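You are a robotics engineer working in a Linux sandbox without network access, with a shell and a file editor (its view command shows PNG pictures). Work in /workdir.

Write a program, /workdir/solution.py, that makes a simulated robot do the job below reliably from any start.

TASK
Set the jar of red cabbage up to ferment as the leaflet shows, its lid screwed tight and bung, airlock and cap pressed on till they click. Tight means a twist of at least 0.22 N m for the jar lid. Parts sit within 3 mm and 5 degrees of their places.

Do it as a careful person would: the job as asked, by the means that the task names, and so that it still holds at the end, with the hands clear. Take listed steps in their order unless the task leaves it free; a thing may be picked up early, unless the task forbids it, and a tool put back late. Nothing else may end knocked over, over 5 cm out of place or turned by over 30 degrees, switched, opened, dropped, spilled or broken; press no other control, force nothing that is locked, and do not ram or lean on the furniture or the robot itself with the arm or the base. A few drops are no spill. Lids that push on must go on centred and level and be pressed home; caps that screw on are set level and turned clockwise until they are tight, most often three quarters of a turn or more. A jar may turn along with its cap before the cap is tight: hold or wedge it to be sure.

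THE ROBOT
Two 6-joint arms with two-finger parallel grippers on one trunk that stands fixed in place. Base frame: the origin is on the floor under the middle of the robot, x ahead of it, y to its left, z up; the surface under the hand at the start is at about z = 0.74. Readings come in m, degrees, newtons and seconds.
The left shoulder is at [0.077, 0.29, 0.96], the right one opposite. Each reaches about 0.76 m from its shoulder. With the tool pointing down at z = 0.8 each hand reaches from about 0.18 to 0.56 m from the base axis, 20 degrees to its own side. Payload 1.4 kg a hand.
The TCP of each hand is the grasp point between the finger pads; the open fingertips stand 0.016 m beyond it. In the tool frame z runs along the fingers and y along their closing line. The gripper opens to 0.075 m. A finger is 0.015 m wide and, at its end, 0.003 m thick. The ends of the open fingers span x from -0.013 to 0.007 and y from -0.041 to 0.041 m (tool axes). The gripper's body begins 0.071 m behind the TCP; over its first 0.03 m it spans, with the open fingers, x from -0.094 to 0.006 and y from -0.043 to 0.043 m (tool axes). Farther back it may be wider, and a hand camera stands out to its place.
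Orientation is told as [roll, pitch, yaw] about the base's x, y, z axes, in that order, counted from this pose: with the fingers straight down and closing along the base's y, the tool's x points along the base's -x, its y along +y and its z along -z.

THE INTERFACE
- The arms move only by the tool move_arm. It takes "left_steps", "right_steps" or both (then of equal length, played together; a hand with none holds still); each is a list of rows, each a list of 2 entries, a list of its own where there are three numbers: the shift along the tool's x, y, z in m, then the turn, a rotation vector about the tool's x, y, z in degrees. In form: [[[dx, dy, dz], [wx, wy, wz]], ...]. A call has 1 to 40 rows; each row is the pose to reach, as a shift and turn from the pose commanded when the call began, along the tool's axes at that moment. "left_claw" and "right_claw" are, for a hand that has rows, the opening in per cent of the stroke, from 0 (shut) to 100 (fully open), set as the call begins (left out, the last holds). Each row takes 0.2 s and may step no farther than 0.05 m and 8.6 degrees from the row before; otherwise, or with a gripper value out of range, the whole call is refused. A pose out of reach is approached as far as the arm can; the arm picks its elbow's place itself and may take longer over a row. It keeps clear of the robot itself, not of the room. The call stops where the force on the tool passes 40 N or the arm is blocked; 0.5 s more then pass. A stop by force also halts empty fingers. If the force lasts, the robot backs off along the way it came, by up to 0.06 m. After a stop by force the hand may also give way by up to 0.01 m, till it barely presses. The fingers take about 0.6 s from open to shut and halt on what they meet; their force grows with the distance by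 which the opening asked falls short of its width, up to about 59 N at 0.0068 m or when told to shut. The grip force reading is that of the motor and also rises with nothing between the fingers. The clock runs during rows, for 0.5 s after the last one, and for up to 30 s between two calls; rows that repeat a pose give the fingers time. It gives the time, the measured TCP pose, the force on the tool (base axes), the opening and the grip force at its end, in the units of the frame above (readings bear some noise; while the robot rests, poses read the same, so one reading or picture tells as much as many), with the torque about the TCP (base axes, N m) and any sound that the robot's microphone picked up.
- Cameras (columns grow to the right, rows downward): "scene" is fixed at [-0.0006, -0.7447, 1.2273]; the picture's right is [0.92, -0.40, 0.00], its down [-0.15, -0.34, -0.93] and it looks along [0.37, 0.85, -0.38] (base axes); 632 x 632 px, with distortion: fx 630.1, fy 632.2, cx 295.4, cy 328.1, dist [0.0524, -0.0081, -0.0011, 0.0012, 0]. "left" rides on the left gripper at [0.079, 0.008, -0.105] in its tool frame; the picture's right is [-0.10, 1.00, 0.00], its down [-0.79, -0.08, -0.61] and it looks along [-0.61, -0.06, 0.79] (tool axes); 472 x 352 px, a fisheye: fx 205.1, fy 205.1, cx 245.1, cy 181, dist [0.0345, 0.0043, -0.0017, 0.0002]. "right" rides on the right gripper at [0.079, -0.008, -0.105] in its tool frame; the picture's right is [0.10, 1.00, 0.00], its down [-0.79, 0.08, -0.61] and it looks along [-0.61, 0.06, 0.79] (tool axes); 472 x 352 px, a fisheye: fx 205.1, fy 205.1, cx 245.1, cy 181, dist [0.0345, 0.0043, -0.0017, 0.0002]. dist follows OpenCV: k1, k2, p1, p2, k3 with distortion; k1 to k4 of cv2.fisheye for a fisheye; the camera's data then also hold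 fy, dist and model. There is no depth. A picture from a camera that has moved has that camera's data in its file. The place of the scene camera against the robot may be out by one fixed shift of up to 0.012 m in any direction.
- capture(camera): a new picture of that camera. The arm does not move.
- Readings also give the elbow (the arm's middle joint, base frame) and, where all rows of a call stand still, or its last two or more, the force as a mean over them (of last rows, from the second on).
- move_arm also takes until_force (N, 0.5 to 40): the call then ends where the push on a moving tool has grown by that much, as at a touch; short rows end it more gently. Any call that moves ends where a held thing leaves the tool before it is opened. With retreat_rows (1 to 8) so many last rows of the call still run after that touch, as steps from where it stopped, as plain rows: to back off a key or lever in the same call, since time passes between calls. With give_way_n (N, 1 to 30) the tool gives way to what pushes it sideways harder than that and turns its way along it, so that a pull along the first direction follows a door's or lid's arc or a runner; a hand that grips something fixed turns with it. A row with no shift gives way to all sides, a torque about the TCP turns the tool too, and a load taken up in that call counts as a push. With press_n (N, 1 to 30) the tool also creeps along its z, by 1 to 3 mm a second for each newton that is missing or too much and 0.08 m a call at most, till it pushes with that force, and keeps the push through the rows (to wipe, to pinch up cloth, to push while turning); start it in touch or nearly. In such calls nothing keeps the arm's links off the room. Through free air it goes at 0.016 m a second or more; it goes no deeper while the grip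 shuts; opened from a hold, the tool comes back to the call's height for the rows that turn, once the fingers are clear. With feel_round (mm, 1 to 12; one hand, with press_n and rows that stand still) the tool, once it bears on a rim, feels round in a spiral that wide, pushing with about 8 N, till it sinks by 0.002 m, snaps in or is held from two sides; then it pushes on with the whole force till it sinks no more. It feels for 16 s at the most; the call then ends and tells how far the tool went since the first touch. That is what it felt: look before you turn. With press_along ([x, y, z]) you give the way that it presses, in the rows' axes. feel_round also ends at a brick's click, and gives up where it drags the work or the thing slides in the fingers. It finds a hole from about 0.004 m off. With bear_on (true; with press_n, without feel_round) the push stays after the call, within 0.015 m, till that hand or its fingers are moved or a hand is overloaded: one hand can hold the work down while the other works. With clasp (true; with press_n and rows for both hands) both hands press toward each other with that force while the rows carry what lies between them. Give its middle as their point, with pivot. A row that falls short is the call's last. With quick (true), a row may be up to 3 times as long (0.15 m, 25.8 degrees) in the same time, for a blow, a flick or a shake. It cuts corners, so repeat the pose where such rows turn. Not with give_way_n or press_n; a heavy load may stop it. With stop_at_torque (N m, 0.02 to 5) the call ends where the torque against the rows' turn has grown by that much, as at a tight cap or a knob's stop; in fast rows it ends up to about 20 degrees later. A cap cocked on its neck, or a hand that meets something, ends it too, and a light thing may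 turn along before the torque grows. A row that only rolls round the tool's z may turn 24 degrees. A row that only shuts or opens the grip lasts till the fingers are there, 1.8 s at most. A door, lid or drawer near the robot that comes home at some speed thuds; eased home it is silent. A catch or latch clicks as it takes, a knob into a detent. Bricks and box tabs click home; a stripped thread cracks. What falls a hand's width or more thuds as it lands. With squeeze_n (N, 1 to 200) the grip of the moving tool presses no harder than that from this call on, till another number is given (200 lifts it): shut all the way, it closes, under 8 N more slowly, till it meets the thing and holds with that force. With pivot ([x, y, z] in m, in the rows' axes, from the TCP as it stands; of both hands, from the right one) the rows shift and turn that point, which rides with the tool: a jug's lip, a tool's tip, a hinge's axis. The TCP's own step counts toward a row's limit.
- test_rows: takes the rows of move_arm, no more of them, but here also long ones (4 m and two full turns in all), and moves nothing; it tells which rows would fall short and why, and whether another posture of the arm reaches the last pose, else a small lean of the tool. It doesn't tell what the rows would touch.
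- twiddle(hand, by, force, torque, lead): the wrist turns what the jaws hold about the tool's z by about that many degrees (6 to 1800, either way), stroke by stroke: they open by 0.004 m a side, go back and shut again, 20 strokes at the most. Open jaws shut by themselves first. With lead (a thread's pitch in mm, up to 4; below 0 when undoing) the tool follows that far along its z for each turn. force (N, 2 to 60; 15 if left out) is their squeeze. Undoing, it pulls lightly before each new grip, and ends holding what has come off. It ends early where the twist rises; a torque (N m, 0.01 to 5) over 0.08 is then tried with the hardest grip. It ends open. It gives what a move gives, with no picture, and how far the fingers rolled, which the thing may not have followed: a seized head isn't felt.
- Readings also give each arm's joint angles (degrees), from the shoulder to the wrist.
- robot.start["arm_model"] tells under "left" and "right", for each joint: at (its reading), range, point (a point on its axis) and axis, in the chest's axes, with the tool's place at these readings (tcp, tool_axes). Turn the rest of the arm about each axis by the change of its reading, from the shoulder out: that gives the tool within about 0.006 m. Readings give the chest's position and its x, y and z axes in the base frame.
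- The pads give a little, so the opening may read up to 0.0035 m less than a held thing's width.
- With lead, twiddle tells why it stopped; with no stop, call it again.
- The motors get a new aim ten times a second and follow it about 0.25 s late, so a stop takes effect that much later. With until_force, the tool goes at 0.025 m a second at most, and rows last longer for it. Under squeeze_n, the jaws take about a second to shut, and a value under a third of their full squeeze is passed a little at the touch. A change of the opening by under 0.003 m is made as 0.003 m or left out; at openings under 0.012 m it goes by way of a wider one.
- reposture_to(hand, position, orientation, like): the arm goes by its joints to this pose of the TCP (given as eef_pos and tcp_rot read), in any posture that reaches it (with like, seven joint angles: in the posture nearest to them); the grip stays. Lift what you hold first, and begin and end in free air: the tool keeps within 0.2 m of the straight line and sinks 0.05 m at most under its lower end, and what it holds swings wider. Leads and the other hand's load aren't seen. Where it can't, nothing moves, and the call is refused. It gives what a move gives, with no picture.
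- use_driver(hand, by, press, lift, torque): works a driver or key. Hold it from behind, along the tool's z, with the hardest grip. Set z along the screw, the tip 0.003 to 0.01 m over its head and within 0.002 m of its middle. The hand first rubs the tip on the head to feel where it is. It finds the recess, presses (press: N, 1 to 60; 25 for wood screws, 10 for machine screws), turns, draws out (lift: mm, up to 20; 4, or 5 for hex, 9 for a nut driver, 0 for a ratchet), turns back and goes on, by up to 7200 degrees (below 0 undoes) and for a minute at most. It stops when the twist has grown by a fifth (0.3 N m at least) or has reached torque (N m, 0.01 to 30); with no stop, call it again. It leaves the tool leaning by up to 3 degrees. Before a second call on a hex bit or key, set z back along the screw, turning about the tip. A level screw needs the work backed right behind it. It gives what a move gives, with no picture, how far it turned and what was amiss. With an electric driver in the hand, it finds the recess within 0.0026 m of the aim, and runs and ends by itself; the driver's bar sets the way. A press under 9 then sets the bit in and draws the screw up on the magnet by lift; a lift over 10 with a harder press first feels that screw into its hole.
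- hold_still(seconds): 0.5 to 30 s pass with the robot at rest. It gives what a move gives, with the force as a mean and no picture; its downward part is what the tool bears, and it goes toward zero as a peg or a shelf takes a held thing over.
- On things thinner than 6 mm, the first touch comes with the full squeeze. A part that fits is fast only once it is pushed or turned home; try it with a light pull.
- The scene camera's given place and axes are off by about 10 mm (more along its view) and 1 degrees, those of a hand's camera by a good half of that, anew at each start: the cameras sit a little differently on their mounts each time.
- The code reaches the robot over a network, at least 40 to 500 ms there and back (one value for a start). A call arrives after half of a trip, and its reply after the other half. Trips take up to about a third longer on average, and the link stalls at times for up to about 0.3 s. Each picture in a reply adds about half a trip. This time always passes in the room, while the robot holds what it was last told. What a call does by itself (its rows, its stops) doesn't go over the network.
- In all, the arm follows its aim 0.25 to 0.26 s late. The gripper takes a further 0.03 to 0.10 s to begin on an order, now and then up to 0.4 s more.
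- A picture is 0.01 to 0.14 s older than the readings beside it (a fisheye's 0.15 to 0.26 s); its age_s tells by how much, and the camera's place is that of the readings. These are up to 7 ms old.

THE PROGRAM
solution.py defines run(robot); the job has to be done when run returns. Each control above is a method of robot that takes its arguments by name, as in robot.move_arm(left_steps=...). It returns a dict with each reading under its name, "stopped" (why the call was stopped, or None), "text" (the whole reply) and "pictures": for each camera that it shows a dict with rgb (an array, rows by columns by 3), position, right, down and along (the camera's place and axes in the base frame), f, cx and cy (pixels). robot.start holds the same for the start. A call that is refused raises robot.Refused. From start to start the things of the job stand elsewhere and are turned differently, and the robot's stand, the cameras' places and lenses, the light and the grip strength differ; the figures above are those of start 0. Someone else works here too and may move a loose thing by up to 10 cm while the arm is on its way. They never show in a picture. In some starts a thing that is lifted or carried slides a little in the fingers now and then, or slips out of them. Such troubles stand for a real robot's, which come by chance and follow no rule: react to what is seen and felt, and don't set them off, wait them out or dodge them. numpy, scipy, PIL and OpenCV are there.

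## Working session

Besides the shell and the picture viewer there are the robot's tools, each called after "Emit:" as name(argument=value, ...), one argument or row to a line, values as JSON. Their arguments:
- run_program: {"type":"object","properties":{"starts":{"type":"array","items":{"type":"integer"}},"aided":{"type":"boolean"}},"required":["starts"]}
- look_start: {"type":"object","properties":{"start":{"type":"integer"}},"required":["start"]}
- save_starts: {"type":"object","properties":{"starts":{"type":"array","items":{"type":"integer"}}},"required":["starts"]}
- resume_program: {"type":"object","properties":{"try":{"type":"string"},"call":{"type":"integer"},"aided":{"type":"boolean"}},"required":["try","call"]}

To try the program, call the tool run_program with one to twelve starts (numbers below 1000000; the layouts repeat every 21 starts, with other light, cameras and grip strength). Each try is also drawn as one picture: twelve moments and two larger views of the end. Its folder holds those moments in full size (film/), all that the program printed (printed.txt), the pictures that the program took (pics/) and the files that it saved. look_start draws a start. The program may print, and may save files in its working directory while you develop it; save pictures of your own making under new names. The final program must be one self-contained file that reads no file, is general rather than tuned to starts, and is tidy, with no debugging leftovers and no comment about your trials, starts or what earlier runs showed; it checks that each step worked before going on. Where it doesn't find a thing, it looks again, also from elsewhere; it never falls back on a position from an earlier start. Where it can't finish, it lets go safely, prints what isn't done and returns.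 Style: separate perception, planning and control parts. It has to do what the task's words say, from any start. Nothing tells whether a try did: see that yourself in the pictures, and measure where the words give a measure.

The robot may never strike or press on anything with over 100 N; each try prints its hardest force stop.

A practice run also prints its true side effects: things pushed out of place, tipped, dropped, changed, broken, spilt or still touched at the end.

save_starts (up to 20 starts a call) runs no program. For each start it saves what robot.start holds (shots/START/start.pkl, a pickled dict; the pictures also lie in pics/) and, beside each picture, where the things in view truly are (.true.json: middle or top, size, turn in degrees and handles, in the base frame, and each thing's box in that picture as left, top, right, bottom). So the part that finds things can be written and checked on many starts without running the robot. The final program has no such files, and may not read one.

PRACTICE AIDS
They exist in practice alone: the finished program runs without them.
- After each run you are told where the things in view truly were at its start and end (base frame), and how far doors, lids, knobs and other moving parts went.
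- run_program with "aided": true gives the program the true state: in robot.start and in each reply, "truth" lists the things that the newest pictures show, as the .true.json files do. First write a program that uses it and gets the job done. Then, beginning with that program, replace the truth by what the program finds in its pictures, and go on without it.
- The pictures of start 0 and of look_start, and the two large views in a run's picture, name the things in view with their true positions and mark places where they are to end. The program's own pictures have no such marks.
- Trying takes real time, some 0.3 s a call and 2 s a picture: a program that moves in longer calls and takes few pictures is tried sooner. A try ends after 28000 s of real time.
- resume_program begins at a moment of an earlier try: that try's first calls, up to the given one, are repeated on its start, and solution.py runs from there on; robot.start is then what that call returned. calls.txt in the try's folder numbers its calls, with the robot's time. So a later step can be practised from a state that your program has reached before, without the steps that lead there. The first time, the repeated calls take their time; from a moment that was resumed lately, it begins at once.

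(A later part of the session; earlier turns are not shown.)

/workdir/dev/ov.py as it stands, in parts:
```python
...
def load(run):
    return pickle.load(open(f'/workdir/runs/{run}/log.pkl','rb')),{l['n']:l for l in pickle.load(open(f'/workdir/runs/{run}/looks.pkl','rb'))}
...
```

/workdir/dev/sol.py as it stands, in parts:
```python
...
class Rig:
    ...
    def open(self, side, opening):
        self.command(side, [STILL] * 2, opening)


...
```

View /workdir/runs/021_start3/film.png

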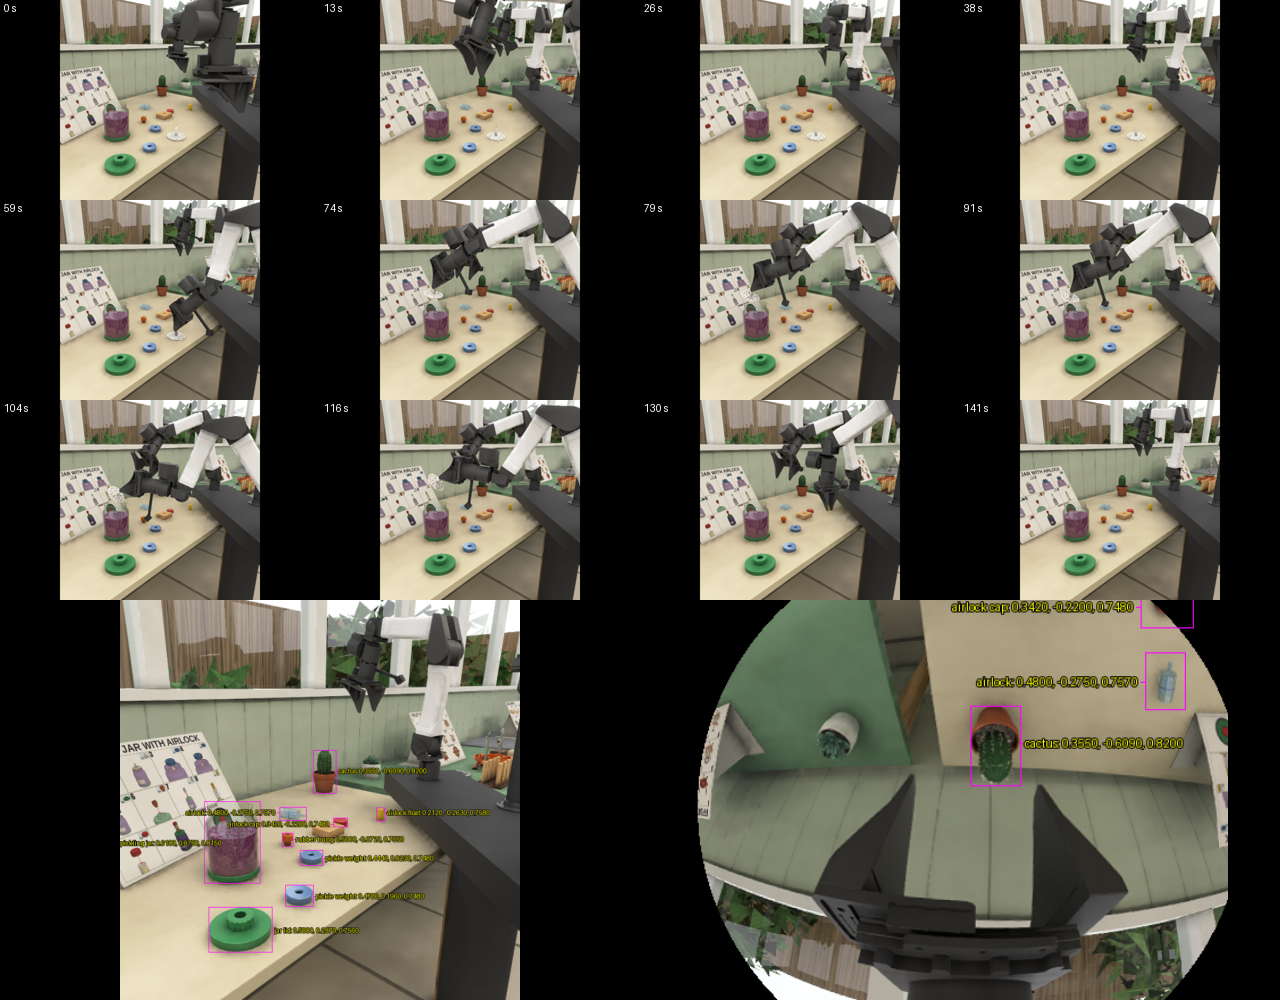

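```bash
cd /workdir && cut -c1-260 runs/021_start3/trace.txt | head -62 | tail -42; echo; echo ==== START5; cut -c1-260 runs/021_start5/trace.txt | sed -n 20,200p
```

```text
#20 capture right
#21 t38 move r n12 d[103.5 -10.4 -15.1] {'right_claw': 100.0} -> p[ 251.3 -410.4 1030.4] F[ 0.8 -0.4  0.6] M[-0.02, -0.07, 0.0] w74.9 g0  
#22 capture right
#23 t40 move r n7 d[-22.  -87.4 -28.8]  -> p[ 223.  -494.7 1061.6] F[-0.8  0.8 -0.8] M[0.02, 0.01, 0.0] w74.9 g0  
lost set()
== checkpoint survey 23
===== grid
-- grasp grid left
#24 t52 move l n20 d[ 279.1 -354.4  161.5] {'left_claw': 36.0} -> p[350.9  92.2 830.9] F[-0.1  0.1  0.6] M[0.03, -0.01, 0.02] w27.1 g0  
#25 capture left
   seen l.cab:80/178 l.jar:65/86 l.grid:193/211 l.w1:113/113 l.w2:91/94 l.lid:95/97 l.bung:40/47 l.float:40/44 l.cap:43/53 l.airlock:46/57
#26 t54 move l n5 d[21.3  0.9 22.3]  -> p[350.8  91.7 800.6] F[-0.2  0.2  0.9] M[-0.02, 0.03, 0.02] w27.1 g0  
#27 capture left
   seen l.cab:52/149 l.jar:87/89 l.grid:167/212 l.w1:112/119 l.w2:72/90 l.lid:89/95 l.bung:24/35 l.float:40/44 l.cap:39/55 l.airlock:43/50
#28 t56 move l n4 d[10.5  1.1 10.4]  -> p[349.9  92.2 786. ] F[0.4 0.1 1.4] M[-0.01, 0.04, 0.01] w27.1 g0  
#29 t57 move l n3 d[-0.3  0.2  0.6]  -> p[350.9  92.2 786.4] F[-0.8  0.3  0.8] M[0.01, 0.03, -0.01] w27.1 g0  
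#30 t59 move l n3 d[0. 0. 0.] {'squeeze_n': 25, 'left_claw': 0.0} -> p[351.4  92.3 785.8] F[-0.1  0.1  0.1] M[-0.01, -0.02, 0.03] w10.9 g23  
#31 t61 move l n6 d[-32.7  -1.6 -31. ]  -> p[349.9  92.2 829.8] F[ 0.1  0.2 -1.1] M[-0.03, -0.01, -0.02] w10.9 g23  
#32 capture left
   seen l.cab:76/176 l.jar:63/85 l.grid:137/170 l.w1:101/112 l.lid:94/97 l.bung:33/42 l.float:40/44 l.cap:43/53 l.airlock:45/57
   held grid true[-261.   19.   67.] tilt0 est[-260.9   21.6   66.3] tilt1.3 err[ 0.1  2.6 -0.7] inhand [ 1.7 -0.   8.4] sd [0.3 0.2 0.7]
-- bring grid
#33 t65 move l n16 d[-232.1  113.5   -8.8]  -> p[545.   95.3 998.7] F[-1.6  0.5 -0.9] M[-0.03, -0.03, -0.04] w10.9 g23  
#34 capture left
   seen l.cab:70/151 l.jar:12/57 l.grid:17/171 l.bung:50/50 l.airlock:73/74
   held grid true[-68.  21. 235.] tilt1 est[-66.1  21.8 235.6] tilt0.2 err[1.9 0.8 0.6] inhand [ 1.7 -0.   8.4] sd [2.5 0.8 2.6]
-- refind_in_hand grid
   seen l.cab:58/127 l.jar:10/57 l.grid:44/229 l.bung:50/50 l.airlock:73/74
   held grid true[-68.  21. 235.] tilt1 est[-72.4  24.7 222.4] tilt14.9 err[ -4.4   3.7 -12.6] inhand [13.8 -0.  15.7] sd [4.  0.3 4. ]
#35 t68 move l n8 d[-29.5   4.5  65.2]  -> p[609.6  75.2 974.2] F[-1.2  0.7  0. ] M[0.02, 0.01, 0.04] w10.9 g22  
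#36 t74 move r n24 d[175.8 494.6  36.1] {'right_claw': 100.0} -> p[500.2 -55.9 978.8] F[-0.9 -0.1  0.2] M[-0.01, 0.0, -0.03] w74.9 g0  
#37 capture left
#38 capture right
   seen l.cab:80/95 l.grid:10/199 r.cab:71/153 r.jar:49/86 r.grid:50/199 r.w1:63/63 r.w2:33/35 r.lid:98/99
   held grid true[  2.  -1. 210.] tilt14 est[ -5.7   3.6 200.9] tilt3.0 err[-7.7  4.6 -9.1] inhand [12.9  0.1  8.2] sd [1.2 0.8 1.4]
-- refind_in_hand grid
   seen l.cab:81/95 l.grid:45/233 r.cab:70/153 r.jar:49/86 r.grid:2/214 r.w1:63/63 r.w2:33/35 r.lid:98/99
   held grid true[  2.  -1. 210.] tilt14 est[-13.5   7.1 193.4] tilt12.0 err[-15.5   8.1 -16.6] inhand [22.1  0.1  7.5] sd [4.  0.3 4. ]
-- enter grid
#39 t77 move l n6 d[ 8.4  0.  12.9]  -> p[615.9  72.1 959.4] F[-0.6  0.1  0.2] M[0.04, 0.01, 0.04] w10.9 g23  
#40 t78 move l n3 d[-0.3 -0.3 -0.1]  -> p[616.   72.1 959.4] F[-1.   0.3  0.1] M[0.01, 0.03, 0.01] w10.9 g23  
#41 t79 move l n3 d[-0.3 -0.4 -0.1]  -> p[616.3  71.8 960.6] F[ 0.3 -0.4  0.1] M[0.03, 0.05, 0.02] w10.9 g22  

==== START5
#19 t38 move r n16 d[  59.8 -156.9   -5.9] {'right_claw': 100.0} -> p[ 335.7 -349.1 1030. ] F[0.5 0.2 0.6] M[-0.03, -0.01, -0.01] w74.9 g0  
#20 capture right
#21 t41 move r n12 d[103.3 -10.8 -14.5] {'right_claw': 100.0} -> p[ 250.5 -409.4 1030.4] F[ 1.  -0.4  0.6] M[-0.01, -0.02, 0.02] w74.9 g0  
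#22 capture right
#23 t43 move r n7 d[-22.7 -87.6 -28.8]  -> p[ 223.8 -494.8 1059.7] F[-0.4 -0.4 -0.6] M[0.03, -0.03, 0.02] w74.9 g0  
lost set()
== checkpoint survey 23
===== grid
-- grasp grid left
#24 t55 move l n17 d[ 138.7 -328.1  206.6] {'left_claw': 36.0} -> p[421.9 222.4 825.3] F[-0.6 -0.1  0.4] M[0.02, -0.03, 0.0] w27.4 g0  
#25 capture left
   seen l.cab:27/129 l.jar:71/99 l.grid:211/217 l.w1:119/123 l.w2:82/82 l.lid:174/175 l.bung:32/37 l.float:39/43 l.cap:72/72 l.airlock:11/25
#26 t57 move l n5 d[13.4  0.2 28.2]  -> p[426.7 221.5 795.1] F[0.2 0.2 0.6] M[0.02, 0.01, 0.0] w27.4 g0  
#27 capture left
   seen l.cab:32/132 l.jar:75/84 l.grid:171/211 l.w1:132/136 l.w2:56/58 l.lid:178/179 l.bung:31/37 l.float:41/45 l.cap:77/77 l.airlock:10/24
#28 t59 move l n4 d[ 7.8  0.9 12.8]  -> p[427.9 222.3 779.7] F[-0.1  0.1  0.8] M[0.04, 0.01, 0.0] w27.4 g0  
#29 t61 move l n3 d[0. 0. 0.] {'squeeze_n': 25, 'left_claw': 0.0} -> p[428.8 222.8 779.7] F[ 0.2 -0.1  0.6] M[0.0, 0.01, 0.01] w10.9 g23  
#30 t63 move l n6 d[-25.4   0.6 -37. ]  -> p[428.3 223.2 823.1] F[ 0.   0.  -1.2] M[0.03, -0.02, 0.02] w10.9 g22  
#31 capture left
   seen l.cab:32/168 l.jar:72/100 l.grid:155/175 l.w1:119/126 l.w2:35/36 l.lid:173/175 l.bung:33/38 l.float:38/43 l.cap:74/74 l.airlock:8/24
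   held grid true[-125.  155.   66.] tilt0 est[-125.5  156.3   65.4] tilt0.4 err[-0.5  1.3 -0.6] inhand [3.5 0.1 7.6] sd [0.3 0.2 0.7]
-- bring grid
#32 t67 move l n14 d[-162.7 -112.1  -94.5]  -> p[492.1  99.9 992.5] F[-1.3  0.8 -0.8] M[-0.03, 0.0, -0.04] w10.9 g23  
#33 capture left
   seen l.cab:19/121 l.jar:38/89 l.grid:77/174 l.w2:65/65 l.bung:34/36 l.float:41/41 l.cap:52/52 l.airlock:33/39
   held grid true[-62.  32. 235.] tilt1 est[-61.2  33.2 234.1] tilt1.7 err[ 0.8  1.2 -0.9] inhand [4.4 0.1 8.3] sd [0.4 0.3 1.1]
-- refind_in_hand grid
   seen l.cab:17/122 l.jar:38/89 l.grid:78/176 l.w2:65/65 l.bung:34/36 l.float:41/41 l.cap:53/53 l.airlock:33/39
   held grid true[-62.  32. 235.] tilt1 est[-62.2  33.7 236.5] tilt6.3 err[-0.2  1.7  1.5] inhand [4.9 0.1 5.1] sd [0.4 0.2 1.1]
!! Fitting the grid: the jar isn't where it was.
-- recover
#34 t69 move l n3 d[-0.3  1.1  0.1]  -> p[492.3 100.2 992.9] F[-1.1  0.6 -1.1] M[-0.04, -0.04, -0.02] w10.9 g22  
#35 t71 move r n3 d[ 0.3  0.2 -0.1]  -> p[ 224.  -494.9 1060.1] F[ 0.2 -0.5  0.4] M[0.0, 0.0, 0.03] w74.9 g0  
-- scan
#36 t75 move r n19 d[261.5 270.1 -59.6] {'right_claw': 100.0} -> p[ 260.3 -114.5 1049.5] F[-1.6 -0.8 -1. ] M[0.04, -0.04, 0.0] w74.9 g0  
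#37 capture right
#38 t78 move r n9 d[-56.1 -77.   -4.9] {'right_claw': 100.0} -> p[ 352.  -111.4 1059.4] F[-1.6 -0.9 -1.1] M[0.01, 0.02, -0.01] w74.9 g0  
#39 capture right
#40 t81 move r n10 d[  29.5 -202.6    2.8] {'right_claw': 100.0} -> p[ 390.3 -312.2 1051.4] F[ 1.6 -0.2  0.8] M[-0.01, 0.0, -0.02] w74.9 g0  
#41 capture right
#42 t84 move r n12 d[105.6 -51.5 -23. ] {'right_claw': 100.0} -> p[ 309.7 -400.9 1049.3] F[ 1.1 -0.2  0.9] M[0.0, 0.04, -0.01] w74.9 g0  
#43 capture right
#44 t86 move r n8 d[  10.  -127.2  -12.9]  -> p[ 224.7 -495.4 1061.5] F[ 0.6 -0.7  1.4] M[0.02, 0.03, -0.02] w74.9 g0  
-- bring grid
#45 t89 move l n5 d[ 0.3 -3.2  1.2]  -> p[491.7  97.5 991.9] F[-1.8  0.8 -1.4] M[0.03, -0.03, 0.04] w10.9 g23  
#46 capture left
   seen l.cab:14/107 l.jar:42/88 l.grid:106/173 l.w2:73/73 l.bung:35/36 l.float:39/39 l.cap:62/62 l.airlock:26/32
   held grid true[-63.  30. 234.] tilt5 est[-62.7  31.2 234.1] tilt2.0 err[0.3 1.2 0.1] inhand [4.7 0.2 6.6] sd [0.4 0.3 0.9]
#47 t92 move l n7 d[-43.   -1.9  67.7]  -> p[554.1  66.2 952.8] F[-2.8  1.  -1.1] M[-0.01, 0.02, 0.0] w10.9 g22  
#48 t97 move r n22 d[190.5 448.   36.3] {'right_claw': 100.0} -> p[455.9 -74.9 977. ] F[-0.5  0.1  0.1] M[0.01, 0.04, 0.0] w74.9 g0  
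#49 capture left
#50 capture right
   seen l.cab:35/105 l.jar:0/33 l.grid:80/177 l.w2:33/38 l.bung:39/40 l.float:47/47 l.cap:10/21 l.airlock:48/66 r.cab:69/144 r.jar:48/87 r.grid:160/184 r.w1:73/73 r.lid:73/73 r.cap:68/68 r.airlock:102/110
   held grid true[  0.  -2. 194.] tilt3 est[  1.3  -1.1 193.1] tilt4.0 err[ 1.3  0.9 -0.9] inhand [3.7 0.3 9.2] sd [0.3 0.3 0.7]
-- enter grid
#51 t99 move l n4 d[10.9  0.6 13. ]  -> p[552.2  67.  934.8] F[ 2.1 -1.  -0.2] M[0.02, 0.02, 0.02] w10.9 g22  
#52 t100 move l n3 d[-0.2  0.4 -0.7]  -> p[551.7  68.4 935.7] F[ 2.8 -1.4 -0. ] M[0.01, 0.05, -0.01] w10.9 g22  
#53 t102 move l n3 d[-0.4 -0.1 -0. ]  -> p[551.5  67.8 935.9] F[-0.6  0.5 -0.3] M[0.02, 0.0, 0.0] w10.9 g23  
#54 t103 move l n3 d[-0.3  0.2  0. ]  -> p[551.5  67.8 936. ] F[-0.2  0.5 -0.7] M[-0.02, 0.04, -0.03] w10.9 g22  
#55 t104 move l n3 d[-0.3  0.2  0.1]  -> p[553.1  67.7 937.4] F[-2.5  1.2 -1.1] M[-0.03, -0.04, -0.02] w10.9 g22  
#56 capture left
#57 capture right
   seen l.cab:30/103 l.jar:0/26 l.grid:65/175 l.w2:29/36 l.bung:40/41 l.float:47/47 l.cap:8/16 l.airlock:51/70 r.cab:74/136 r.jar:47/87 r.grid:166/187 r.w1:73/73 r.lid:72/72 r.cap:68/68 r.airlock:101/110
   held grid true[  0.  -1. 179.] tilt1 est[  1.3  -0.5 177.9] tilt0.5 err[ 1.3  0.5 -1.1] inhand [3.7 0.2 9.6] sd [0.3 0.2 0.6]
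-- refind_in_hand grid
   seen l.cab:30/103 l.jar:0/26 l.grid:50/178 l.w2:29/36 l.bung:40/41 l.float:47/47 l.cap:8/16 l.airlock:51/70 r.cab:75/137 r.jar:47/87 r.grid:167/189 r.w1:73/73 r.lid:72/72 r.cap:68/68 r.airlock:100/110
   held grid true[  0.  -1. 179.] tilt1 est[  2.1  -0.8 176.2] tilt0.9 err[ 2.1  0.2 -2.8] inhand [ 3.9  0.1 11.9] sd [0.4 0.2 0.7]
#58 t107 move l n3 d[ 0.5  0.  -1.8]  -> p[551.3  68.8 936.2] F[ 2.5 -1.1  0.3] M[0.04, -0.01, -0.01] w10.9 g23  
#59 capture left
#60 capture right
   seen l.cab:29/101 l.jar:0/27 l.grid:61/177 l.w2:31/38 l.bung:39/41 l.float:49/49 l.cap:12/18 l.airlock:51/70 r.cab:67/138 r.jar:48/87 r.grid:167/187 r.w1:73/73 r.lid:72/72 r.cap:68/68 r.airlock:102/110
   held grid true[ -2.   0. 178.] tilt2 est[  0.1   0.1 175.1] tilt0.2 err[ 2.1  0.1 -2.9] inhand [ 3.9  0.1 11.4] sd [0.3 0.2 0.5]
-- refind_in_hand grid
   seen l.cab:30/103 l.jar:0/27 l.grid:71/183 l.w2:31/38 l.bung:39/41 l.float:49/49 l.cap:12/18 l.airlock:52/74 r.cab:66/138 r.jar:47/87 r.grid:85/187 r.w1:73/73 r.lid:72/72 r.cap:68/68 r.airlock:102/110
   held grid true[ -2.   0. 178.] tilt2 est[  1.8  -0.6 174.4] tilt4.0 err[ 3.8 -0.6 -3.6] inhand [ 3.4  0.2 12.4] sd [0.4 0.2 0.8]
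#61 t110 move l n4 d[-1.3  0.1 -1.8]  -> p[552.4  68.1 941.5] F[-2.8  1.3 -1.3] M[0.0, 0.01, 0.01] w10.9 g22  
#62 t112 move l n3 d[1.1 0.1 0.6]  -> p[551.9  68.8 940.5] F[0.1 0.1 0.2] M[0.02, 0.01, 0.01] w10.9 g23  
#63 capture left
#64 capture right
   seen l.cab:26/104 l.jar:0/40 l.grid:96/178 l.w2:41/44 l.bung:39/41 l.float:47/47 l.cap:21/27 l.airlock:43/63 r.cab:71/135 r.jar:51/87 r.grid:176/189 r.w1:73/73 r.lid:71/71 r.cap:68/68 r.airlock:103/110
   held grid true[ -3.  -1. 182.] tilt2 est[ -0.9  -0.1 179.8] tilt2.0 err[ 2.1  0.9 -2.2] inhand [ 3.8  0.2 10.6] sd [0.3 0.2 0.5]
#65 t115 move l n9 d[ 8.8  0.7 15.8]  -> p[552.   69.1 920.3] F[ 2.2 -0.9  0.4] M[0.0, 0.0, 0.0] w10.9 g22  
#66 capture left
#67 capture right
   seen l.cab:18/108 l.jar:0/43 l.grid:67/177 l.w2:50/52 l.bung:40/42 l.float:49/49 l.cap:27/30 l.airlock:29/64 r.cab:58/120 r.jar:49/87 r.grid:142/189 r.w1:73/73 r.lid:72/72 r.cap:68/68 r.airlock:103/110
   held grid true[ -2.   0. 162.] tilt1 est[ -0.6   0.2 159.8] tilt1.0 err[ 1.4  0.2 -2.2] inhand [ 3.8  0.  10.1] sd [0.3 0.2 0.5]
-- refind_in_hand grid
   seen l.cab:18/108 l.jar:0/43 l.grid:65/176 l.w2:50/52 l.bung:40/42 l.float:49/49 l.cap:27/30 l.airlock:29/63 r.cab:60/122 r.jar:49/87 r.grid:139/188 r.w1:73/73 r.lid:72/72 r.cap:68/68 r.airlock:104/110
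   held grid true[ -2.   0. 162.] tilt1 est[ -1.2   0.1 160.5] tilt1.1 err[ 0.8  0.1 -1.5] inhand [ 3.9 -0.2  8.9] sd [0.3 0.2 0.6]
#68 t119 move l n8 d[18.5  1.  30.5]  -> p[554.2  69.5 886.7] F[-0.2 -0.3  0.8] M[0.02, 0.01, -0.01] w10.9 g23  
#69 t120 move l n3 d[ 0.4 -0.1  0.5]  -> p[554.1  69.6 886.6] F[-0.1 -0.2  0.2] M[0.0, 0.01, 0.0] w10.9 g22  
#70 t122 move l n2 d[0. 0. 0.] {'left_claw': 22.67} -> p[553.2  70.  884.3] F[ 0.5 -0.2 -0. ] M[0.02, -0.02, 0.01] w17.2 g0  
#71 t124 move l n7 d[-26.   -0.2 -40.6]  -> p[553.5  70.  933.3] F[-0.2 -0.2 -0.4] M[-0.03, 0.0, -0.01] w17.2 g0  
#72 capture left
#73 capture right
   seen l.cab:61/138 l.jar:0/32 l.grid:188/221 l.w2:38/42 l.bung:40/41 l.float:49/49 l.cap:15/21 l.airlock:51/88 r.cab:33/130 r.jar:49/87 r.grid:165/218 r.w1:73/73 r.lid:71/71 r.cap:68/68 r.airlock:101/110
   check grid true[  0.   0. 123.] tilt0 est[  0.7  -0.2 122.4] tilt0.8 err[ 0.7 -0.2 -0.6] [('grid', np.int64(221), np.int64(188)), ('grid', np.int64(218), np.int64(165))]
===== grid true[  0.   0. 123.] tilt0 est[  0.    0.  123.1] tilt0.0 err[0.  0.  0.1]
== checkpoint grid 73
===== weight 1
-- grasp weight 1 left
#74 t130 move r n22 d[ 317.6  -29.2 -369.3]  -> p[ 225.6 -495.5 1059.5] F[ 0.4 -1.1  1.2] M[-0.02, 0.0, 0.02] w74.9 g0  
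#75 t134 move l n16 d[209.3 -36.7  26.5] {'left_claw': 93.33} -> p[393.5 100.8 793.4] F[ 0.7 -0.8 -0.5] M[-0.02, -0.02, 0.04] w70.0 g0  
#76 capture left
   seen l.cab:2/68 l.jar:64/80 l.w1:157/166 l.w2:93/93 l.bung:35/43 l.float:32/35 l.cap:48/48 l.airlock:27/50
#77 t136 move l n4 d[11.   0.4 21.1]  -> p[394.7 100.5 770.9] F[-0.3 -0.3  0.4] M[0.01, 0.03, -0.01] w70.0 g0  
#78 capture left
   seen l.cab:5/54 l.jar:38/50 l.w1:158/173 l.w2:94/95 l.bung:29/35 l.float:16/17 l.cap:34/37 l.airlock:27/50
#79 t138 move l n4 d[ 6.5  0.1 11.7]  -> p[394.7 101.7 757.2] F[-0.1 -0.   0.3] M[0.03, 0.03, 0.0] w70.0 g0  
#80 t140 move l n3 d[0. 0. 0.] {'squeeze_n': 30, 'left_claw': 0.0} -> p[394.6 101.5 757.2] F[-0.1 -0.  -0.1] M[-0.01, 0.04, 0.01] w52.1 g26  
#81 t142 move l n6 d[-17.7   0.3 -32.9]  -> p[393.3 102.3 792.4] F[ 0.3  0.2 -1.8] M[0.02, -0.04, 0.0] w52.1 g26  
#82 capture left
   seen l.cab:11/78 l.jar:40/62 l.w1:101/137 l.w2:93/93 l.bung:36/43 l.float:46/52 l.cap:72/72 l.airlock:28/50
   held weight 1 true[-160.   33.   43.] tilt0 est[-158.5   32.6   43.5] tilt1.3 err[ 1.5 -0.4  0.5] inhand [0.2 0.  7.8] sd [0.5 0.2 0.8]
-- bring weight 1
#83 t145 move l n14 d[-155.5   45.2 -110.5]  -> p[486.9 100.  966.2] F[-1.7  0.7 -1.1] M[0.02, -0.01, -0.03] w52.1 g26  
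#84 capture left
   seen l.cab:38/162 l.jar:47/92 l.grid:215/246 l.w1:128/154 l.w2:77/77 l.bung:35/36 l.float:43/43 l.cap:64/64 l.airlock:56/70
   held weight 1 true[-67.  29. 217.] tilt1 est[-63.7  29.7 216.3] tilt1.9 err[ 3.3  0.7 -0.7] inhand [0.3 0.3 9.1] sd [0.6 0.2 0.9]
#85 t148 move l n6 d[-41.5  -0.2  68.4]  -> p[548.9  71.5 928. ] F[-2.1  0.9 -1.4] M[0.02, 0.04, -0.04] w52.1 g26  
#86 t153 move r n22 d[192.3 449.   41.4] {'right_claw': 100.0} -> p[455.6 -73.5 971.7] F[-1.   0.1  0.1] M[0.0, -0.01, -0.05] w74.9 g0  
#87 capture left
#88 capture right
   seen l.cab:53/153 l.jar:4/49 l.grid:186/224 l.w1:110/154 l.w2:53/53 l.bung:38/41 l.float:49/49 l.cap:32/34 l.airlock:51/88 r.cab:38/131 r.jar:49/87 r.grid:124/208 r.w1:61/71 r.lid:72/72 r.cap:70/70 r.airlock:104/112
   held weight 1 true[ -4.   1. 178.] tilt3 est[ -2.3   1.4 177.9] tilt0.5 err[ 1.7  0.4 -0.1] inhand [0.8 0.1 8.5] sd [0.4 0.3 0.6]
-- enter weight 1
#89 t155 move l n4 d[ 7.7 -0.1 17.9]  -> p[552.4  68.8 909. ] F[-0.5  0.4 -0.1] M[-0.01, 0.05, -0.03] w52.1 g26  
#90 t156 move l n3 d[0.3 0.4 0.3]  -> p[552.4  69.7 907.9] F[ 0.8 -0.4 -0.3] M[-0.02, 0.02, 0.02] w52.1 g26  
#91 capture left
#92 capture right
   seen l.cab:42/153 l.jar:12/54 l.grid:153/177 l.w1:114/150 l.w2:63/63 l.bung:40/42 l.float:51/51 l.cap:39/39 l.airlock:35/82 r.cab:34/136 r.jar:48/87 r.grid:92/195 r.w1:69/70 r.lid:72/72 r.cap:70/70 r.airlock:103/112
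   held weight 1 true[ -1.   0. 158.] tilt2 est[  1.4   0.2 157.3] tilt0.4 err[ 2.4  0.2 -0.7] inhand [0.8 0.2 8.6] sd [0.3 0.2 0.5]
#93 t159 move l n7 d[ 7.5 -0.6 12.7]  -> p[553.5  68.7 893.1] F[ 0.6 -0.6 -0.8] M[0.01, -0.02, -0.02] w52.1 g26  
#94 capture left
#95 capture right
   seen l.cab:29/154 l.jar:16/56 l.grid:115/138 l.w1:118/145 l.w2:70/71 l.bung:42/44 l.float:53/53 l.cap:41/41 l.airlock:32/69 r.cab:30/131 r.jar:48/87 r.grid:48/193 r.w1:59/67 r.lid:72/72 r.cap:70/70 r.airlock:105/112
   held weight 1 true[  0.   1. 142.] tilt2 est[  2.5  -0.1 142.6] tilt0.1 err[ 2.5 -1.1  0.6] inhand [0.7 0.2 8.2] sd [0.3 0.2 0.4]
#96 t162 move l n5 d[ 8.1 -0.6 13. ]  -> p[551.9  69.  877.2] F[-0.9  0.6 -0.7] M[-0.01, 0.03, -0.07] w52.1 g26  
#97 t163 move l n3 d[-0.5 -0.  -0.1]  -> p[551.9  69.  877.2] F[-1.4  0.4 -1. ] M[0.01, 0.0, -0.03] w52.1 g26  
#98 t164 move l n3 d[-0.5 -0.  -0.1]  -> p[552.5  68.4 877.5] F[-0.7  1.  -1.1] M[0.04, -0.02, -0.01] w52.1 g27  
#99 t166 move l n2 d[0. 0. 0.] {'left_claw': 80.0} -> p[553.6  67.9 878.5] F[-1.2  0.5 -0.2] M[0.03, -0.02, 0.02] w60.4 g0  
#100 t167 move l n6 d[-22.1   0.2 -34.3]  -> p[555.2  67.  918.2] F[-0.  -0.  -0.4] M[0.01, -0.01, 0.0] w60.4 g0  
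#101 capture left
#102 capture right
   seen l.cab:39/149 l.jar:1/44 l.grid:134/193 l.w1:128/144 l.w2:51/52 l.bung:40/42 l.float:51/51 l.cap:28/30 l.airlock:41/90 r.cab:36/119 r.jar:48/87 r.grid:41/168 r.w1:41/47 r.lid:72/72 r.cap:70/70 r.airlock:104/112
   check weight 1 true[  0.   0. 112.] tilt0 est[  1.   -0.4 110.6] tilt1.8 err[ 1.  -0.4 -1.4] [('weight', np.int64(144), np.int64(128)), ('weight', np.int64(47), np.int64(41))]
===== weight 1 true[  0.   0. 112.] tilt0 est[  0.5  -0.2 112. ] tilt0.0 err[ 0.5 -0.2  0. ]
== checkpoint weight1 102
===== weight 2
-- grasp weight 2 left
#103 t173 move r n22 d[ 316.5  -29.4 -373.1]  -> p[ 225.5 -494.8 1059.3] F[ 0.4 -0.6  0.7] M[0.01, 0.0, -0.02] w74.9 g0  
#104 t177 move l n14 d[ 98.  133.8  85.6] {'left_claw': 93.33} -> p[575.8 206.6 797. ] F[ 0.3 -0.1  0.2] M[0.0, 0.0, 0.02] w70.3 g0  
#105 capture left
   seen l.cab:27/152 l.jar:69/93 l.grid:22/187 l.w1:137/177 l.w2:153/166 l.lid:2/29
#106 t179 move l n5 d[14.8  1.2 21.6]  -> p[576.5 207.8 771.6] F[-0.1 -0.3  0.6] M[0.02, 0.02, 0.01] w70.3 g0  
#107 capture left
   seen l.cab:38/164 l.jar:77/95 l.grid:14/100 l.w1:55/71 l.w2:167/173
#108 t181 move l n4 d[ 7.7  0.2 11. ]  -> p[576.7 208.1 757.5] F[-2.   0.1  0.8] M[0.0, 0.02, -0.02] w70.3 g0  
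#109 t183 move l n3 d[0. 0. 0.] {'squeeze_n': 30, 'left_claw': 0.0} -> p[576.5 207.9 757.2] F[-0.3 -0.1  0.5] M[0.06, -0.05, 0.03] w51.8 g26  
#110 t185 move l n6 d[-20.7  -0.1 -30.9]  -> p[574.4 208.4 791.2] F[ 0.7 -0.3 -2.1] M[0.04, -0.01, -0.03] w51.8 g26  
#111 capture left
   seen l.cab:51/192 l.jar:68/93 l.grid:34/186 l.w1:75/138 l.w2:138/139 l.lid:21/30
   held weight 2 true[ 22. 140.  41.] tilt1 est[ 22.2 140.2  40.5] tilt1.7 err[ 0.2  0.2 -0.5] inhand [ 1.1 -0.1  7.2] sd [0.5 0.2 0.7]
-- bring weight 2
#112 t189 move l n14 d[ -40.8 -121.7 -179.7]  -> p[488.7  99.  965.4] F[ 0.1  0.  -0.9] M[0.01, -0.02, 0.0] w51.8 g26  
#113 capture left
   seen l.cab:36/171 l.jar:48/92 l.grid:145/208 l.w1:86/103 l.w2:91/167 l.bung:37/38 l.float:43/43 l.cap:66/66 l.airlock:53/70
   held weight 2 true[-64.  30. 216.] tilt1 est[-60.5  29.5 213.1] tilt5.3 err[ 3.5 -0.5 -2.9] inhand [ 1.5  0.4 11.7] sd [0.6 0.2 1. ]
#114 t191 move l n6 d[-33.8  -2.1  69.3]  -> p[548.8  69.9 928.9] F[-0.6  0.1 -0.8] M[-0.01, 0.06, 0.0] w51.8 g26  
#115 t196 move r n22 d[190.  450.   41.1] {'right_claw': 100.0} -> p[457.2 -75.2 971.2] F[-1.2 -0.3 -0.3] M[0.0, 0.01, 0.01] w74.9 g0  
#116 capture left
#117 capture right
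   seen l.cab:38/121 l.jar:0/17 l.grid:103/183 l.w1:129/142 l.w2:75/152 l.bung:39/41 l.float:50/50 l.airlock:40/74 r.cab:32/119 r.jar:51/88 r.grid:24/175 r.w1:53/57 r.w2:53/69 r.lid:72/72 r.cap:70/70 r.airlock:103/112
   held weight 2 true[ -3.   0. 179.] tilt6 est[ -0.8   0.6 176.9] tilt1.5 err[ 2.2  0.6 -2.1] inhand [ 2.   0.9 10.5] sd [0.4 0.2 0.6]
-- enter weight 2
#118 t198 move l n4 d[10.9  0.4 15.9]  -> p[551.2  69.8 910. ] F[ 0.2 -0.1 -0.1] M[0.02, 0.0, 0.03] w51.8 g26  
#119 t200 move l n3 d[ 0.1 -0.3  0.4]  -> p[551.1  69.8 909.9] F[-0.3 -0.3 -0. ] M[0.01, 0.01, 0.04] w51.8 g26  
#120 t201 move l n3 d[ 0.1 -0.3  0.4]  -> p[551.5  69.6 908.5] F[-0.4  0.1 -0.6] M[0.04, 0.02, 0.02] w51.8 g27  
#121 capture left
#122 capture right
   seen l.cab:32/126 l.jar:0/25 l.grid:59/151 l.w1:125/158 l.w2:53/139 l.bung:41/44 l.float:52/52 l.cap:9/16 l.airlock:7/62 r.cab:30/123 r.jar:49/88 r.grid:2/159 r.w1:52/56 r.w2:60/70 r.lid:72/72 r.cap:70/70 r.airlock:105/112
```

```bash
cd /workdir && cut -c1-260 runs/021_start13/trace.txt | sed -n 20,200p; cat dev/mont.py dev/ov.py dev/zoom.py dev/relook.py
```

```text
#19 t37 move r n16 d[  60.5 -157.7   -6.2] {'right_claw': 100.0} -> p[ 337.1 -348.8 1030.1] F[ 1.1 -0.1  0.7] M[-0.02, -0.01, 0.01] w75.1 g0  
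#20 capture right
#21 t40 move r n12 d[104.  -10.4 -14.5] {'right_claw': 100.0} -> p[ 249.7 -409.5 1031. ] F[ 1.  -0.7  0.7] M[0.0, -0.01, -0.02] w75.1 g0  
#22 capture right
#23 t42 move r n7 d[-23.1 -87.4 -28.3]  -> p[ 222.8 -497.5 1060.3] F[-0.4  0.4 -0.4] M[-0.01, -0.03, -0.01] w75.1 g0  
lost set()
== checkpoint survey 23
===== grid
-- grasp grid left
#24 t54 move l n22 d[ 121.7 -436.6  206.5] {'left_claw': 36.0} -> p[519.4 165.  831.2] F[-2.1  0.4 -0.2] M[0.0, 0.03, -0.04] w27.2 g0  
#25 capture left
   seen l.cab:16/79 l.jar:31/46 l.grid:262/262 l.w1:92/93 l.w2:32/32 l.lid:83/91 l.cap:73/73 l.airlock:71/73
#26 t56 move l n5 d[ 5.5 -1.3 29.5]  -> p[521.  164.8 802. ] F[ 0.1 -0.2  0.4] M[-0.01, 0.01, -0.03] w27.2 g0  
#27 capture left
   seen l.cab:2/55 l.jar:35/49 l.grid:225/240 l.w1:100/100 l.w2:27/27 l.lid:48/52 l.cap:79/79 l.airlock:68/73
#28 t58 move l n4 d[ 4.1 -0.4 14.7]  -> p[520.  164.4 786. ] F[-0.7  0.5  0.4] M[0.02, 0.0, 0.01] w27.2 g0  
#29 t59 move l n3 d[-0.9  0.1  0.1]  -> p[521.4 164.2 785.7] F[-1.3  0.4  0.3] M[0.01, 0.02, 0.0] w27.2 g0  
#30 t62 move l n3 d[0. 0. 0.] {'squeeze_n': 25, 'left_claw': 0.0} -> p[521.4 163.7 785.8] F[ 0.1 -0.2  0.2] M[-0.05, 0.01, 0.03] w10.9 g21  
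#31 t63 move l n6 d[-12.8   0.3 -43.2]  -> p[520.5 164.3 827.9] F[ 0.8 -0.2 -1. ] M[0.0, -0.02, 0.0] w10.9 g22  
#32 capture left
   seen l.cab:12/77 l.jar:29/46 l.grid:181/194 l.w1:94/94 l.w2:54/54 l.lid:56/60 l.cap:75/75 l.airlock:69/72
   held grid true[141. 118.  64.] tilt0 est[141.  118.7  64.7] tilt0.7 err[0.  0.7 0.7] inhand [0.7 0.  7.1] sd [0.4 0.2 0.7]
-- bring grid
#33 t67 move l n14 d[ 116.5 -119.3 -213.7]  -> p[323.3  84.6 997.9] F[ 0.7 -1.   0.1] M[0.01, -0.03, 0.01] w10.9 g28  
#34 capture left
   seen l.cab:0/70 l.jar:33/86 l.grid:175/192 l.w1:22/27 l.w2:45/45 l.lid:98/98 l.bung:29/33 l.float:36/36 l.airlock:52/52
   held grid true[-56.  40. 233.] tilt1 est[-54.1  41.6 235.1] tilt0.6 err[1.9 1.6 2.1] inhand [ 1. -0.  7.] sd [0.4 0.2 0.9]
!! Fitting the grid: the jar isn't where it was.
-- recover
#35 t69 move l n3 d[-0.4 -0.   0.1]  -> p[324.3  83.9 998.9] F[-0.6  0.6 -0.7] M[0.02, -0.02, -0.04] w10.9 g28  
#36 t70 move r n3 d[-0.5 -1.1 -0.2]  -> p[ 222.7 -497.8 1060.7] F[ 0.1 -0.1  0.5] M[0.01, 0.0, 0.0] w75.1 g0  
-- scan
#37 t75 move r n19 d[264.4 271.2 -60.7] {'right_claw': 100.0} -> p[ 258.4 -115.9 1048.5] F[-0.5 -0.  -0.3] M[0.03, 0.0, 0.02] w75.1 g0  
#38 capture right
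#39 t78 move r n11 d[-57.  -77.6  -5.8] {'right_claw': 100.0} -> p[ 352.4 -108.3 1060.4] F[-0.3 -0.1 -0.2] M[-0.03, -0.01, 0.0] w75.1 g0  
#40 capture right
#41 t81 move r n10 d[  29.6 -204.1    3. ] {'right_claw': 100.0} -> p[ 390.4 -310.4 1051.7] F[ 0.9 -0.1  0.1] M[-0.02, -0.01, -0.01] w75.1 g0  
#42 capture right
#43 t84 move r n12 d[105.9 -52.3 -23.4] {'right_claw': 100.0} -> p[ 309.9 -401.6 1047.5] F[ 1.2 -0.6  1.2] M[0.03, 0.0, 0.03] w75.1 g0  
#44 capture right
#45 t86 move r n8 d[   9.8 -127.   -13.9]  -> p[ 223.8 -497.1 1061.6] F[ 0.1 -0.3  0.1] M[0.04, 0.02, -0.01] w75.1 g0  
-- bring grid
#46 t89 move l n4 d[1.5 0.9 0.3]  -> p[323.7  85.1 997.6] F[-0.6  0.4 -0.9] M[0.0, -0.01, 0.01] w10.9 g28  
#47 capture left
   seen l.cab:0/69 l.jar:29/86 l.grid:178/192 l.w1:23/29 l.w2:45/45 l.lid:98/98 l.bung:30/33 l.float:36/36 l.airlock:48/48
   held grid true[-56.  40. 233.] tilt1 est[-54.3  41.6 234.6] tilt0.5 err[1.7 1.6 1.6] inhand [ 1. -0.  7.] sd [0.4 0.2 0.9]
!! Fitting the grid: the jar isn't where it was.
-- recover
#48 t91 move l n3 d[-0.7  0.   0.3]  -> p[323.5  86.4 997.3] F[ 0.6 -0.6  0.1] M[0.0, 0.04, -0.02] w10.9 g28  
#49 t92 move r n3 d[-0.4 -0.7 -0.3]  -> p[ 223.8 -497.5 1061.5] F[-0.7  0.8 -0.6] M[0.02, 0.03, 0.0] w75.1 g0  
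-- scan
#50 t97 move r n21 d[164.1 287.6 -42.4] {'right_claw': 100.0} -> p[ 336.3 -181.7 1061.3] F[-1.4 -0.1 -1.2] M[-0.03, 0.01, -0.02] w75.1 g0  
#51 capture right
#52 t100 move r n9 d[  0.8 -99.4  -9.9] {'right_claw': 100.0} -> p[ 428.6 -212.  1068.8] F[-1.6 -0.2 -1.2] M[0.02, -0.01, 0.01] w75.1 g0  
#53 capture right
#54 t103 move r n11 d[ -36.8 -147.     5.5] {'right_claw': 100.0} -> p[ 539.  -318.3 1079.8] F[-0.6  0.1 -0.7] M[-0.01, 0.0, 0.01] w75.1 g0  
#55 capture right
#56 t107 move r n16 d[  93.2 -154.6  -52.7] {'right_claw': 100.0} -> p[ 393.9 -435.6 1059.2] F[ 1.2 -0.6  1. ] M[0.05, 0.0, -0.01] w75.1 g0  
#57 capture right
#58 t110 move r n12 d[117.5  16.2 -50.2] {'right_claw': 100.0} -> p[ 284.4 -498.2 1057.6] F[ 0.8 -0.9  0.9] M[0.0, -0.01, 0.01] w75.1 g0  
#59 capture right
#60 t113 move r n8 d[ 52.5 -18.7 -21. ]  -> p[ 227.3 -497.  1061.1] F[ 0.6 -0.6  0.7] M[-0.02, 0.0, 0.0] w75.1 g0  
-- bring grid
#61 t116 move l n4 d[ 1.6  0.9 -1.1]  -> p[323.   88.7 997.9] F[ 1.2 -0.9  0.6] M[0.0, 0.01, -0.02] w10.9 g29  
#62 capture left
   seen l.cab:0/68 l.jar:22/85 l.grid:176/191 l.w1:22/26 l.w2:45/45 l.lid:98/98 l.bung:31/33 l.float:36/36 l.airlock:52/52
   held grid true[-57.  43. 233.] tilt1 est[-54.7  44.6 234.5] tilt0.6 err[2.3 1.6 1.5] inhand [ 0.9 -0.   7.1] sd [0.4 0.2 0.9]
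!! Fitting the grid: the jar isn't where it was.
-- recover
#63 t117 move l n3 d[0.2 0.6 0.2]  -> p[323.4  89.7 997.3] F[ 0.6 -1.1  0.3] M[0.05, -0.01, 0.03] w10.9 g28  
#64 t119 move r n3 d[-1.4  0.7  0.1]  -> p[ 227.5 -496.7 1062. ] F[-0.4  0.6 -1.1] M[-0.03, -0.02, 0.03] w75.1 g0  
-- scan
import sys,glob,cv2,numpy as np
# mont.py run cols scale crop(x0,y0,x1,y1 or -) n1 n2 ...
run,cols,sc,crop=sys.argv[1],int(sys.argv[2]),float(sys.argv[3]),sys.argv[4]
import pickle
log=pickle.load(open(f'/workdir/runs/{run}/log.pkl','rb'))
ims=[]
for n in sys.argv[5:]:
    for cam,p in log[int(n)][2]['pictures'].items():
        im=p['rgb'][...,::-1].copy()
        if crop!='-' and cam!='scene':
            x0,y0,x1,y1=map(int,crop.split(','));im=im[y0:y1,x0:x1]
        im=cv2.resize(im,None,fx=sc,fy=sc,interpolation=cv2.INTER_CUBIC)
        if ims and im.shape!=ims[0].shape: im=cv2.resize(im,ims[0].shape[1::-1],interpolation=cv2.INTER_AREA)
        cv2.putText(im,f'{n} {cam}',(4,14),0,0.5,(0,255,255),1);ims.append(im)
while len(ims)%cols: ims.append(ims[0]*0)
cv2.imwrite('/workdir/pics/m.png',np.vstack([np.hstack(ims[i:i+cols]) for i in range(0,len(ims),cols)]))
import sys,pickle
sys.path.insert(0,'/workdir/dev')
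from sol import *
np.set_printoptions(precision=2,suppress=True,linewidth=190)
def world_from(d):
    w=World();w.__dict__.update(pickle.loads(pickle.dumps(d)));th=w.things;w.things={}
    for n,x in th.items():
        t=Thing(x['kind'],x['pose']);t.__dict__.update(x);w.things[n]=t
    return w
def load(run):
    return pickle.load(open(f'/workdir/runs/{run}/log.pkl','rb')),{l['n']:l for l in pickle.load(open(f'/workdir/runs/{run}/looks.pkl','rb'))}
def moment(log,l,when='after'):
    w=world_from(l[when]);views={}
    for k,c in enumerate(l['cams'][::-1]):
        v=View(log[l['n']-k][2]['pictures'][c]);v.balance(l['white'][c]);views[c]=v
    m=Moment(l['q'],views);w.aim_views(m);return w,m
def canvas(v,sc): return cv2.resize(v.rgb[...,::-1],None,fx=sc,fy=sc,interpolation=cv2.INTER_CUBIC)
def dots(im,px,sc,col):
    for p in px:
        p=((p+0.5)*sc-0.5)
        if 0<=p[0]<im.shape[1]-1 and 0<=p[1]<im.shape[0]-1: im[int(round(p[1])),int(round(p[0]))]=col
if __name__=='__main__':
    run,sc,crop,cols=sys.argv[1],int(sys.argv[2]),list(map(int,sys.argv[3].split(','))),int(sys.argv[4]);log,looks=load(run);ims=[]
    for n in sys.argv[5:]:
        w,m=moment(log,looks[int(n)])
        for c,v in m.views.items():
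            im=canvas(v,sc)
            for name,t in w.things.items():
                T=inverse(v.pose)@w.pose_of(name,m.q)
                for k in w.things[name].looks:
                    dots(im,outline(v,SHAPES[k],T)[1],sc,(0,255,255))
                if name=='jar':
                    for r,z in((0.043,.15),(0.048,.15)): dots(im,v.pixels_of(carry(T,rim_points(r,z,90)[0])),sc,(0,0,255))
            im=im[crop[1]*sc:crop[3]*sc,crop[0]*sc:crop[2]*sc].copy();cv2.putText(im,f'{n} {c}',(4,14),0,0.5,(0,255,255),1);ims.append(im)
    while len(ims)%cols: ims.append(ims[0]*0)
    cv2.imwrite('/workdir/pics/m.png',np.vstack([np.hstack(ims[i:i+cols]) for i in range(0,len(ims),cols)]))
import sys
sys.path.insert(0,'/workdir/dev')
from ov import *
# zoom.py run name height scale w,h n:cam ...   (raw picture above, model + edges below)
run,name,hgt,sc,crop=sys.argv[1],sys.argv[2],float(sys.argv[3]),int(sys.argv[4]),list(map(int,sys.argv[5].split(',')));log,looks=load(run);ims=[]
for a in sys.argv[6:]:
    n,c=a.split(':');c={'l':'left','r':'right'}[c];w,m=moment(log,looks[int(n)]);v=m.views[c]
    local={nm:inverse(v.pose)@w.pose_of(nm,m.q) for nm in w.things};im=canvas(v,sc);raw=im.copy()
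    for nm,k in [(nm,k) for nm in name.split(',')[::-1] for k in w.things[nm].looks]:
        T=local[nm]
        dots(im,outline(v,SHAPES[k],T)[1],sc,(0,255,255));e,_=find_edges(v,k,T,3,w._screens(nm,k,local))
        if e is not None: dots(im,e.pixels,sc,(0,0,255));dots(im,e.pixels+1/sc,sc,(0,0,255))
    p=v.pixels_of(carry(T,UP*hgt)).astype(int);x0,y0=np.clip(p[0]-crop[0]//2,0,472-crop[0]),np.clip(p[1]-crop[1]//2,0,352-crop[1])
    s=np.s_[y0*sc:(y0+crop[1])*sc,x0*sc:(x0+crop[0])*sc];ims.append(np.vstack([raw[s],im[s]]) if crop[1]*sc<400 else im[s])
cv2.imwrite('/workdir/pics/m.png',np.hstack(ims))
import sys
sys.path.insert(0,'/workdir/dev')
from ov import *
from t_survey import NM
def true_of(log,n,w,q,name):
    k=w.things[name].kind;m=middle_of(k,w.pose_of(name,q));c=[x for x in log[n][2].get('truth',[]) if NM.get(x['name'])==k]
    return min(c,key=lambda x:np.linalg.norm(np.array(x['centre'])-m)) if c else None
if __name__=='__main__':
    run,name,sc,crop=sys.argv[1],sys.argv[2],int(sys.argv[3]),list(map(int,sys.argv[4].split(',')));log,looks=load(run);ims=[]
    for n in map(int,sys.argv[5:]):
        w,m=moment(log,looks[n],'before');w.observe([m]);T=w.pose_of(name,m.q);t=true_of(log,n,w,m.q,name);j=true_of(log,n,w,m.q,'jar')
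        print(n,{k[0][0]+k[2]:tuple(map(int,v)) for k,v in m.counts.items() if k[1]==name},'est',(middle_of(w.things[name].kind,T)-w.things['jar'].pose[:3,3])*1000,'tilt %.1f'%(angle_between(T[:3,2],UP)/DEG),'true',t and j and ((np.array(t['centre'])-np.r_[j['centre'][:2],.74])*1000,t['tilt']))
        for c,v in m.views.items():
            im=canvas(v,sc);Tc=inverse(v.pose)@T
            for k in w.things[name].looks: dots(im,outline(v,SHAPES[k],Tc)[1],sc,(0,255,255))
            for k,e in m.seen.get((c,name),[]): dots(im,e.pixels,sc,(0,0,255));print('   ',c,k,'misfit med %.2f mad %.2f'%(np.median(edge_misfit(v,e,Tc)),np.median(np.abs(edge_misfit(v,e,Tc)))))
            p=v.project(middle_of(w.things[name].kind,T)).astype(int);x0,y0=np.clip(p[0]-crop[0]//2,0,472-crop[0]),np.clip(p[1]-crop[1]//2,0,352-crop[1])
            im=im[y0*sc:(y0+crop[1])*sc,x0*sc:(x0+crop[0])*sc].copy();cv2.putText(im,f'{n} {c}',(4,14),0,0.5,(0,255,255),1);ims.append(im)
    cv2.imwrite('/workdir/pics/m.png',np.hstack(ims))
```

```bash
cd /workdir && python3 - <<'E'
import pickle,cv2,numpy as np
ims=[]
for run,n in (('021_start3',32),('021_start3',34),('021_start3',37),('021_start5',33),('021_start5',56),('021_start13',34)):
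    log=pickle.load(open(f'runs/{run}/log.pkl','rb'))
    for c,p in log[n][2]['pictures'].items():
        im=p['rgb'][...,::-1].copy();im=cv2.resize(im,None,fx=1.35,fy=1.35,interpolation=cv2.INTER_CUBIC);cv2.putText(im,f'{run} {n}',(4,14),0,0.5,(0,255,255),1);ims.append(im)
cv2.imwrite('pics/m.png',np.vstack([np.hstack(ims[:3]),np.hstack(ims[3:])]))
E
```

```text
(no output)
```

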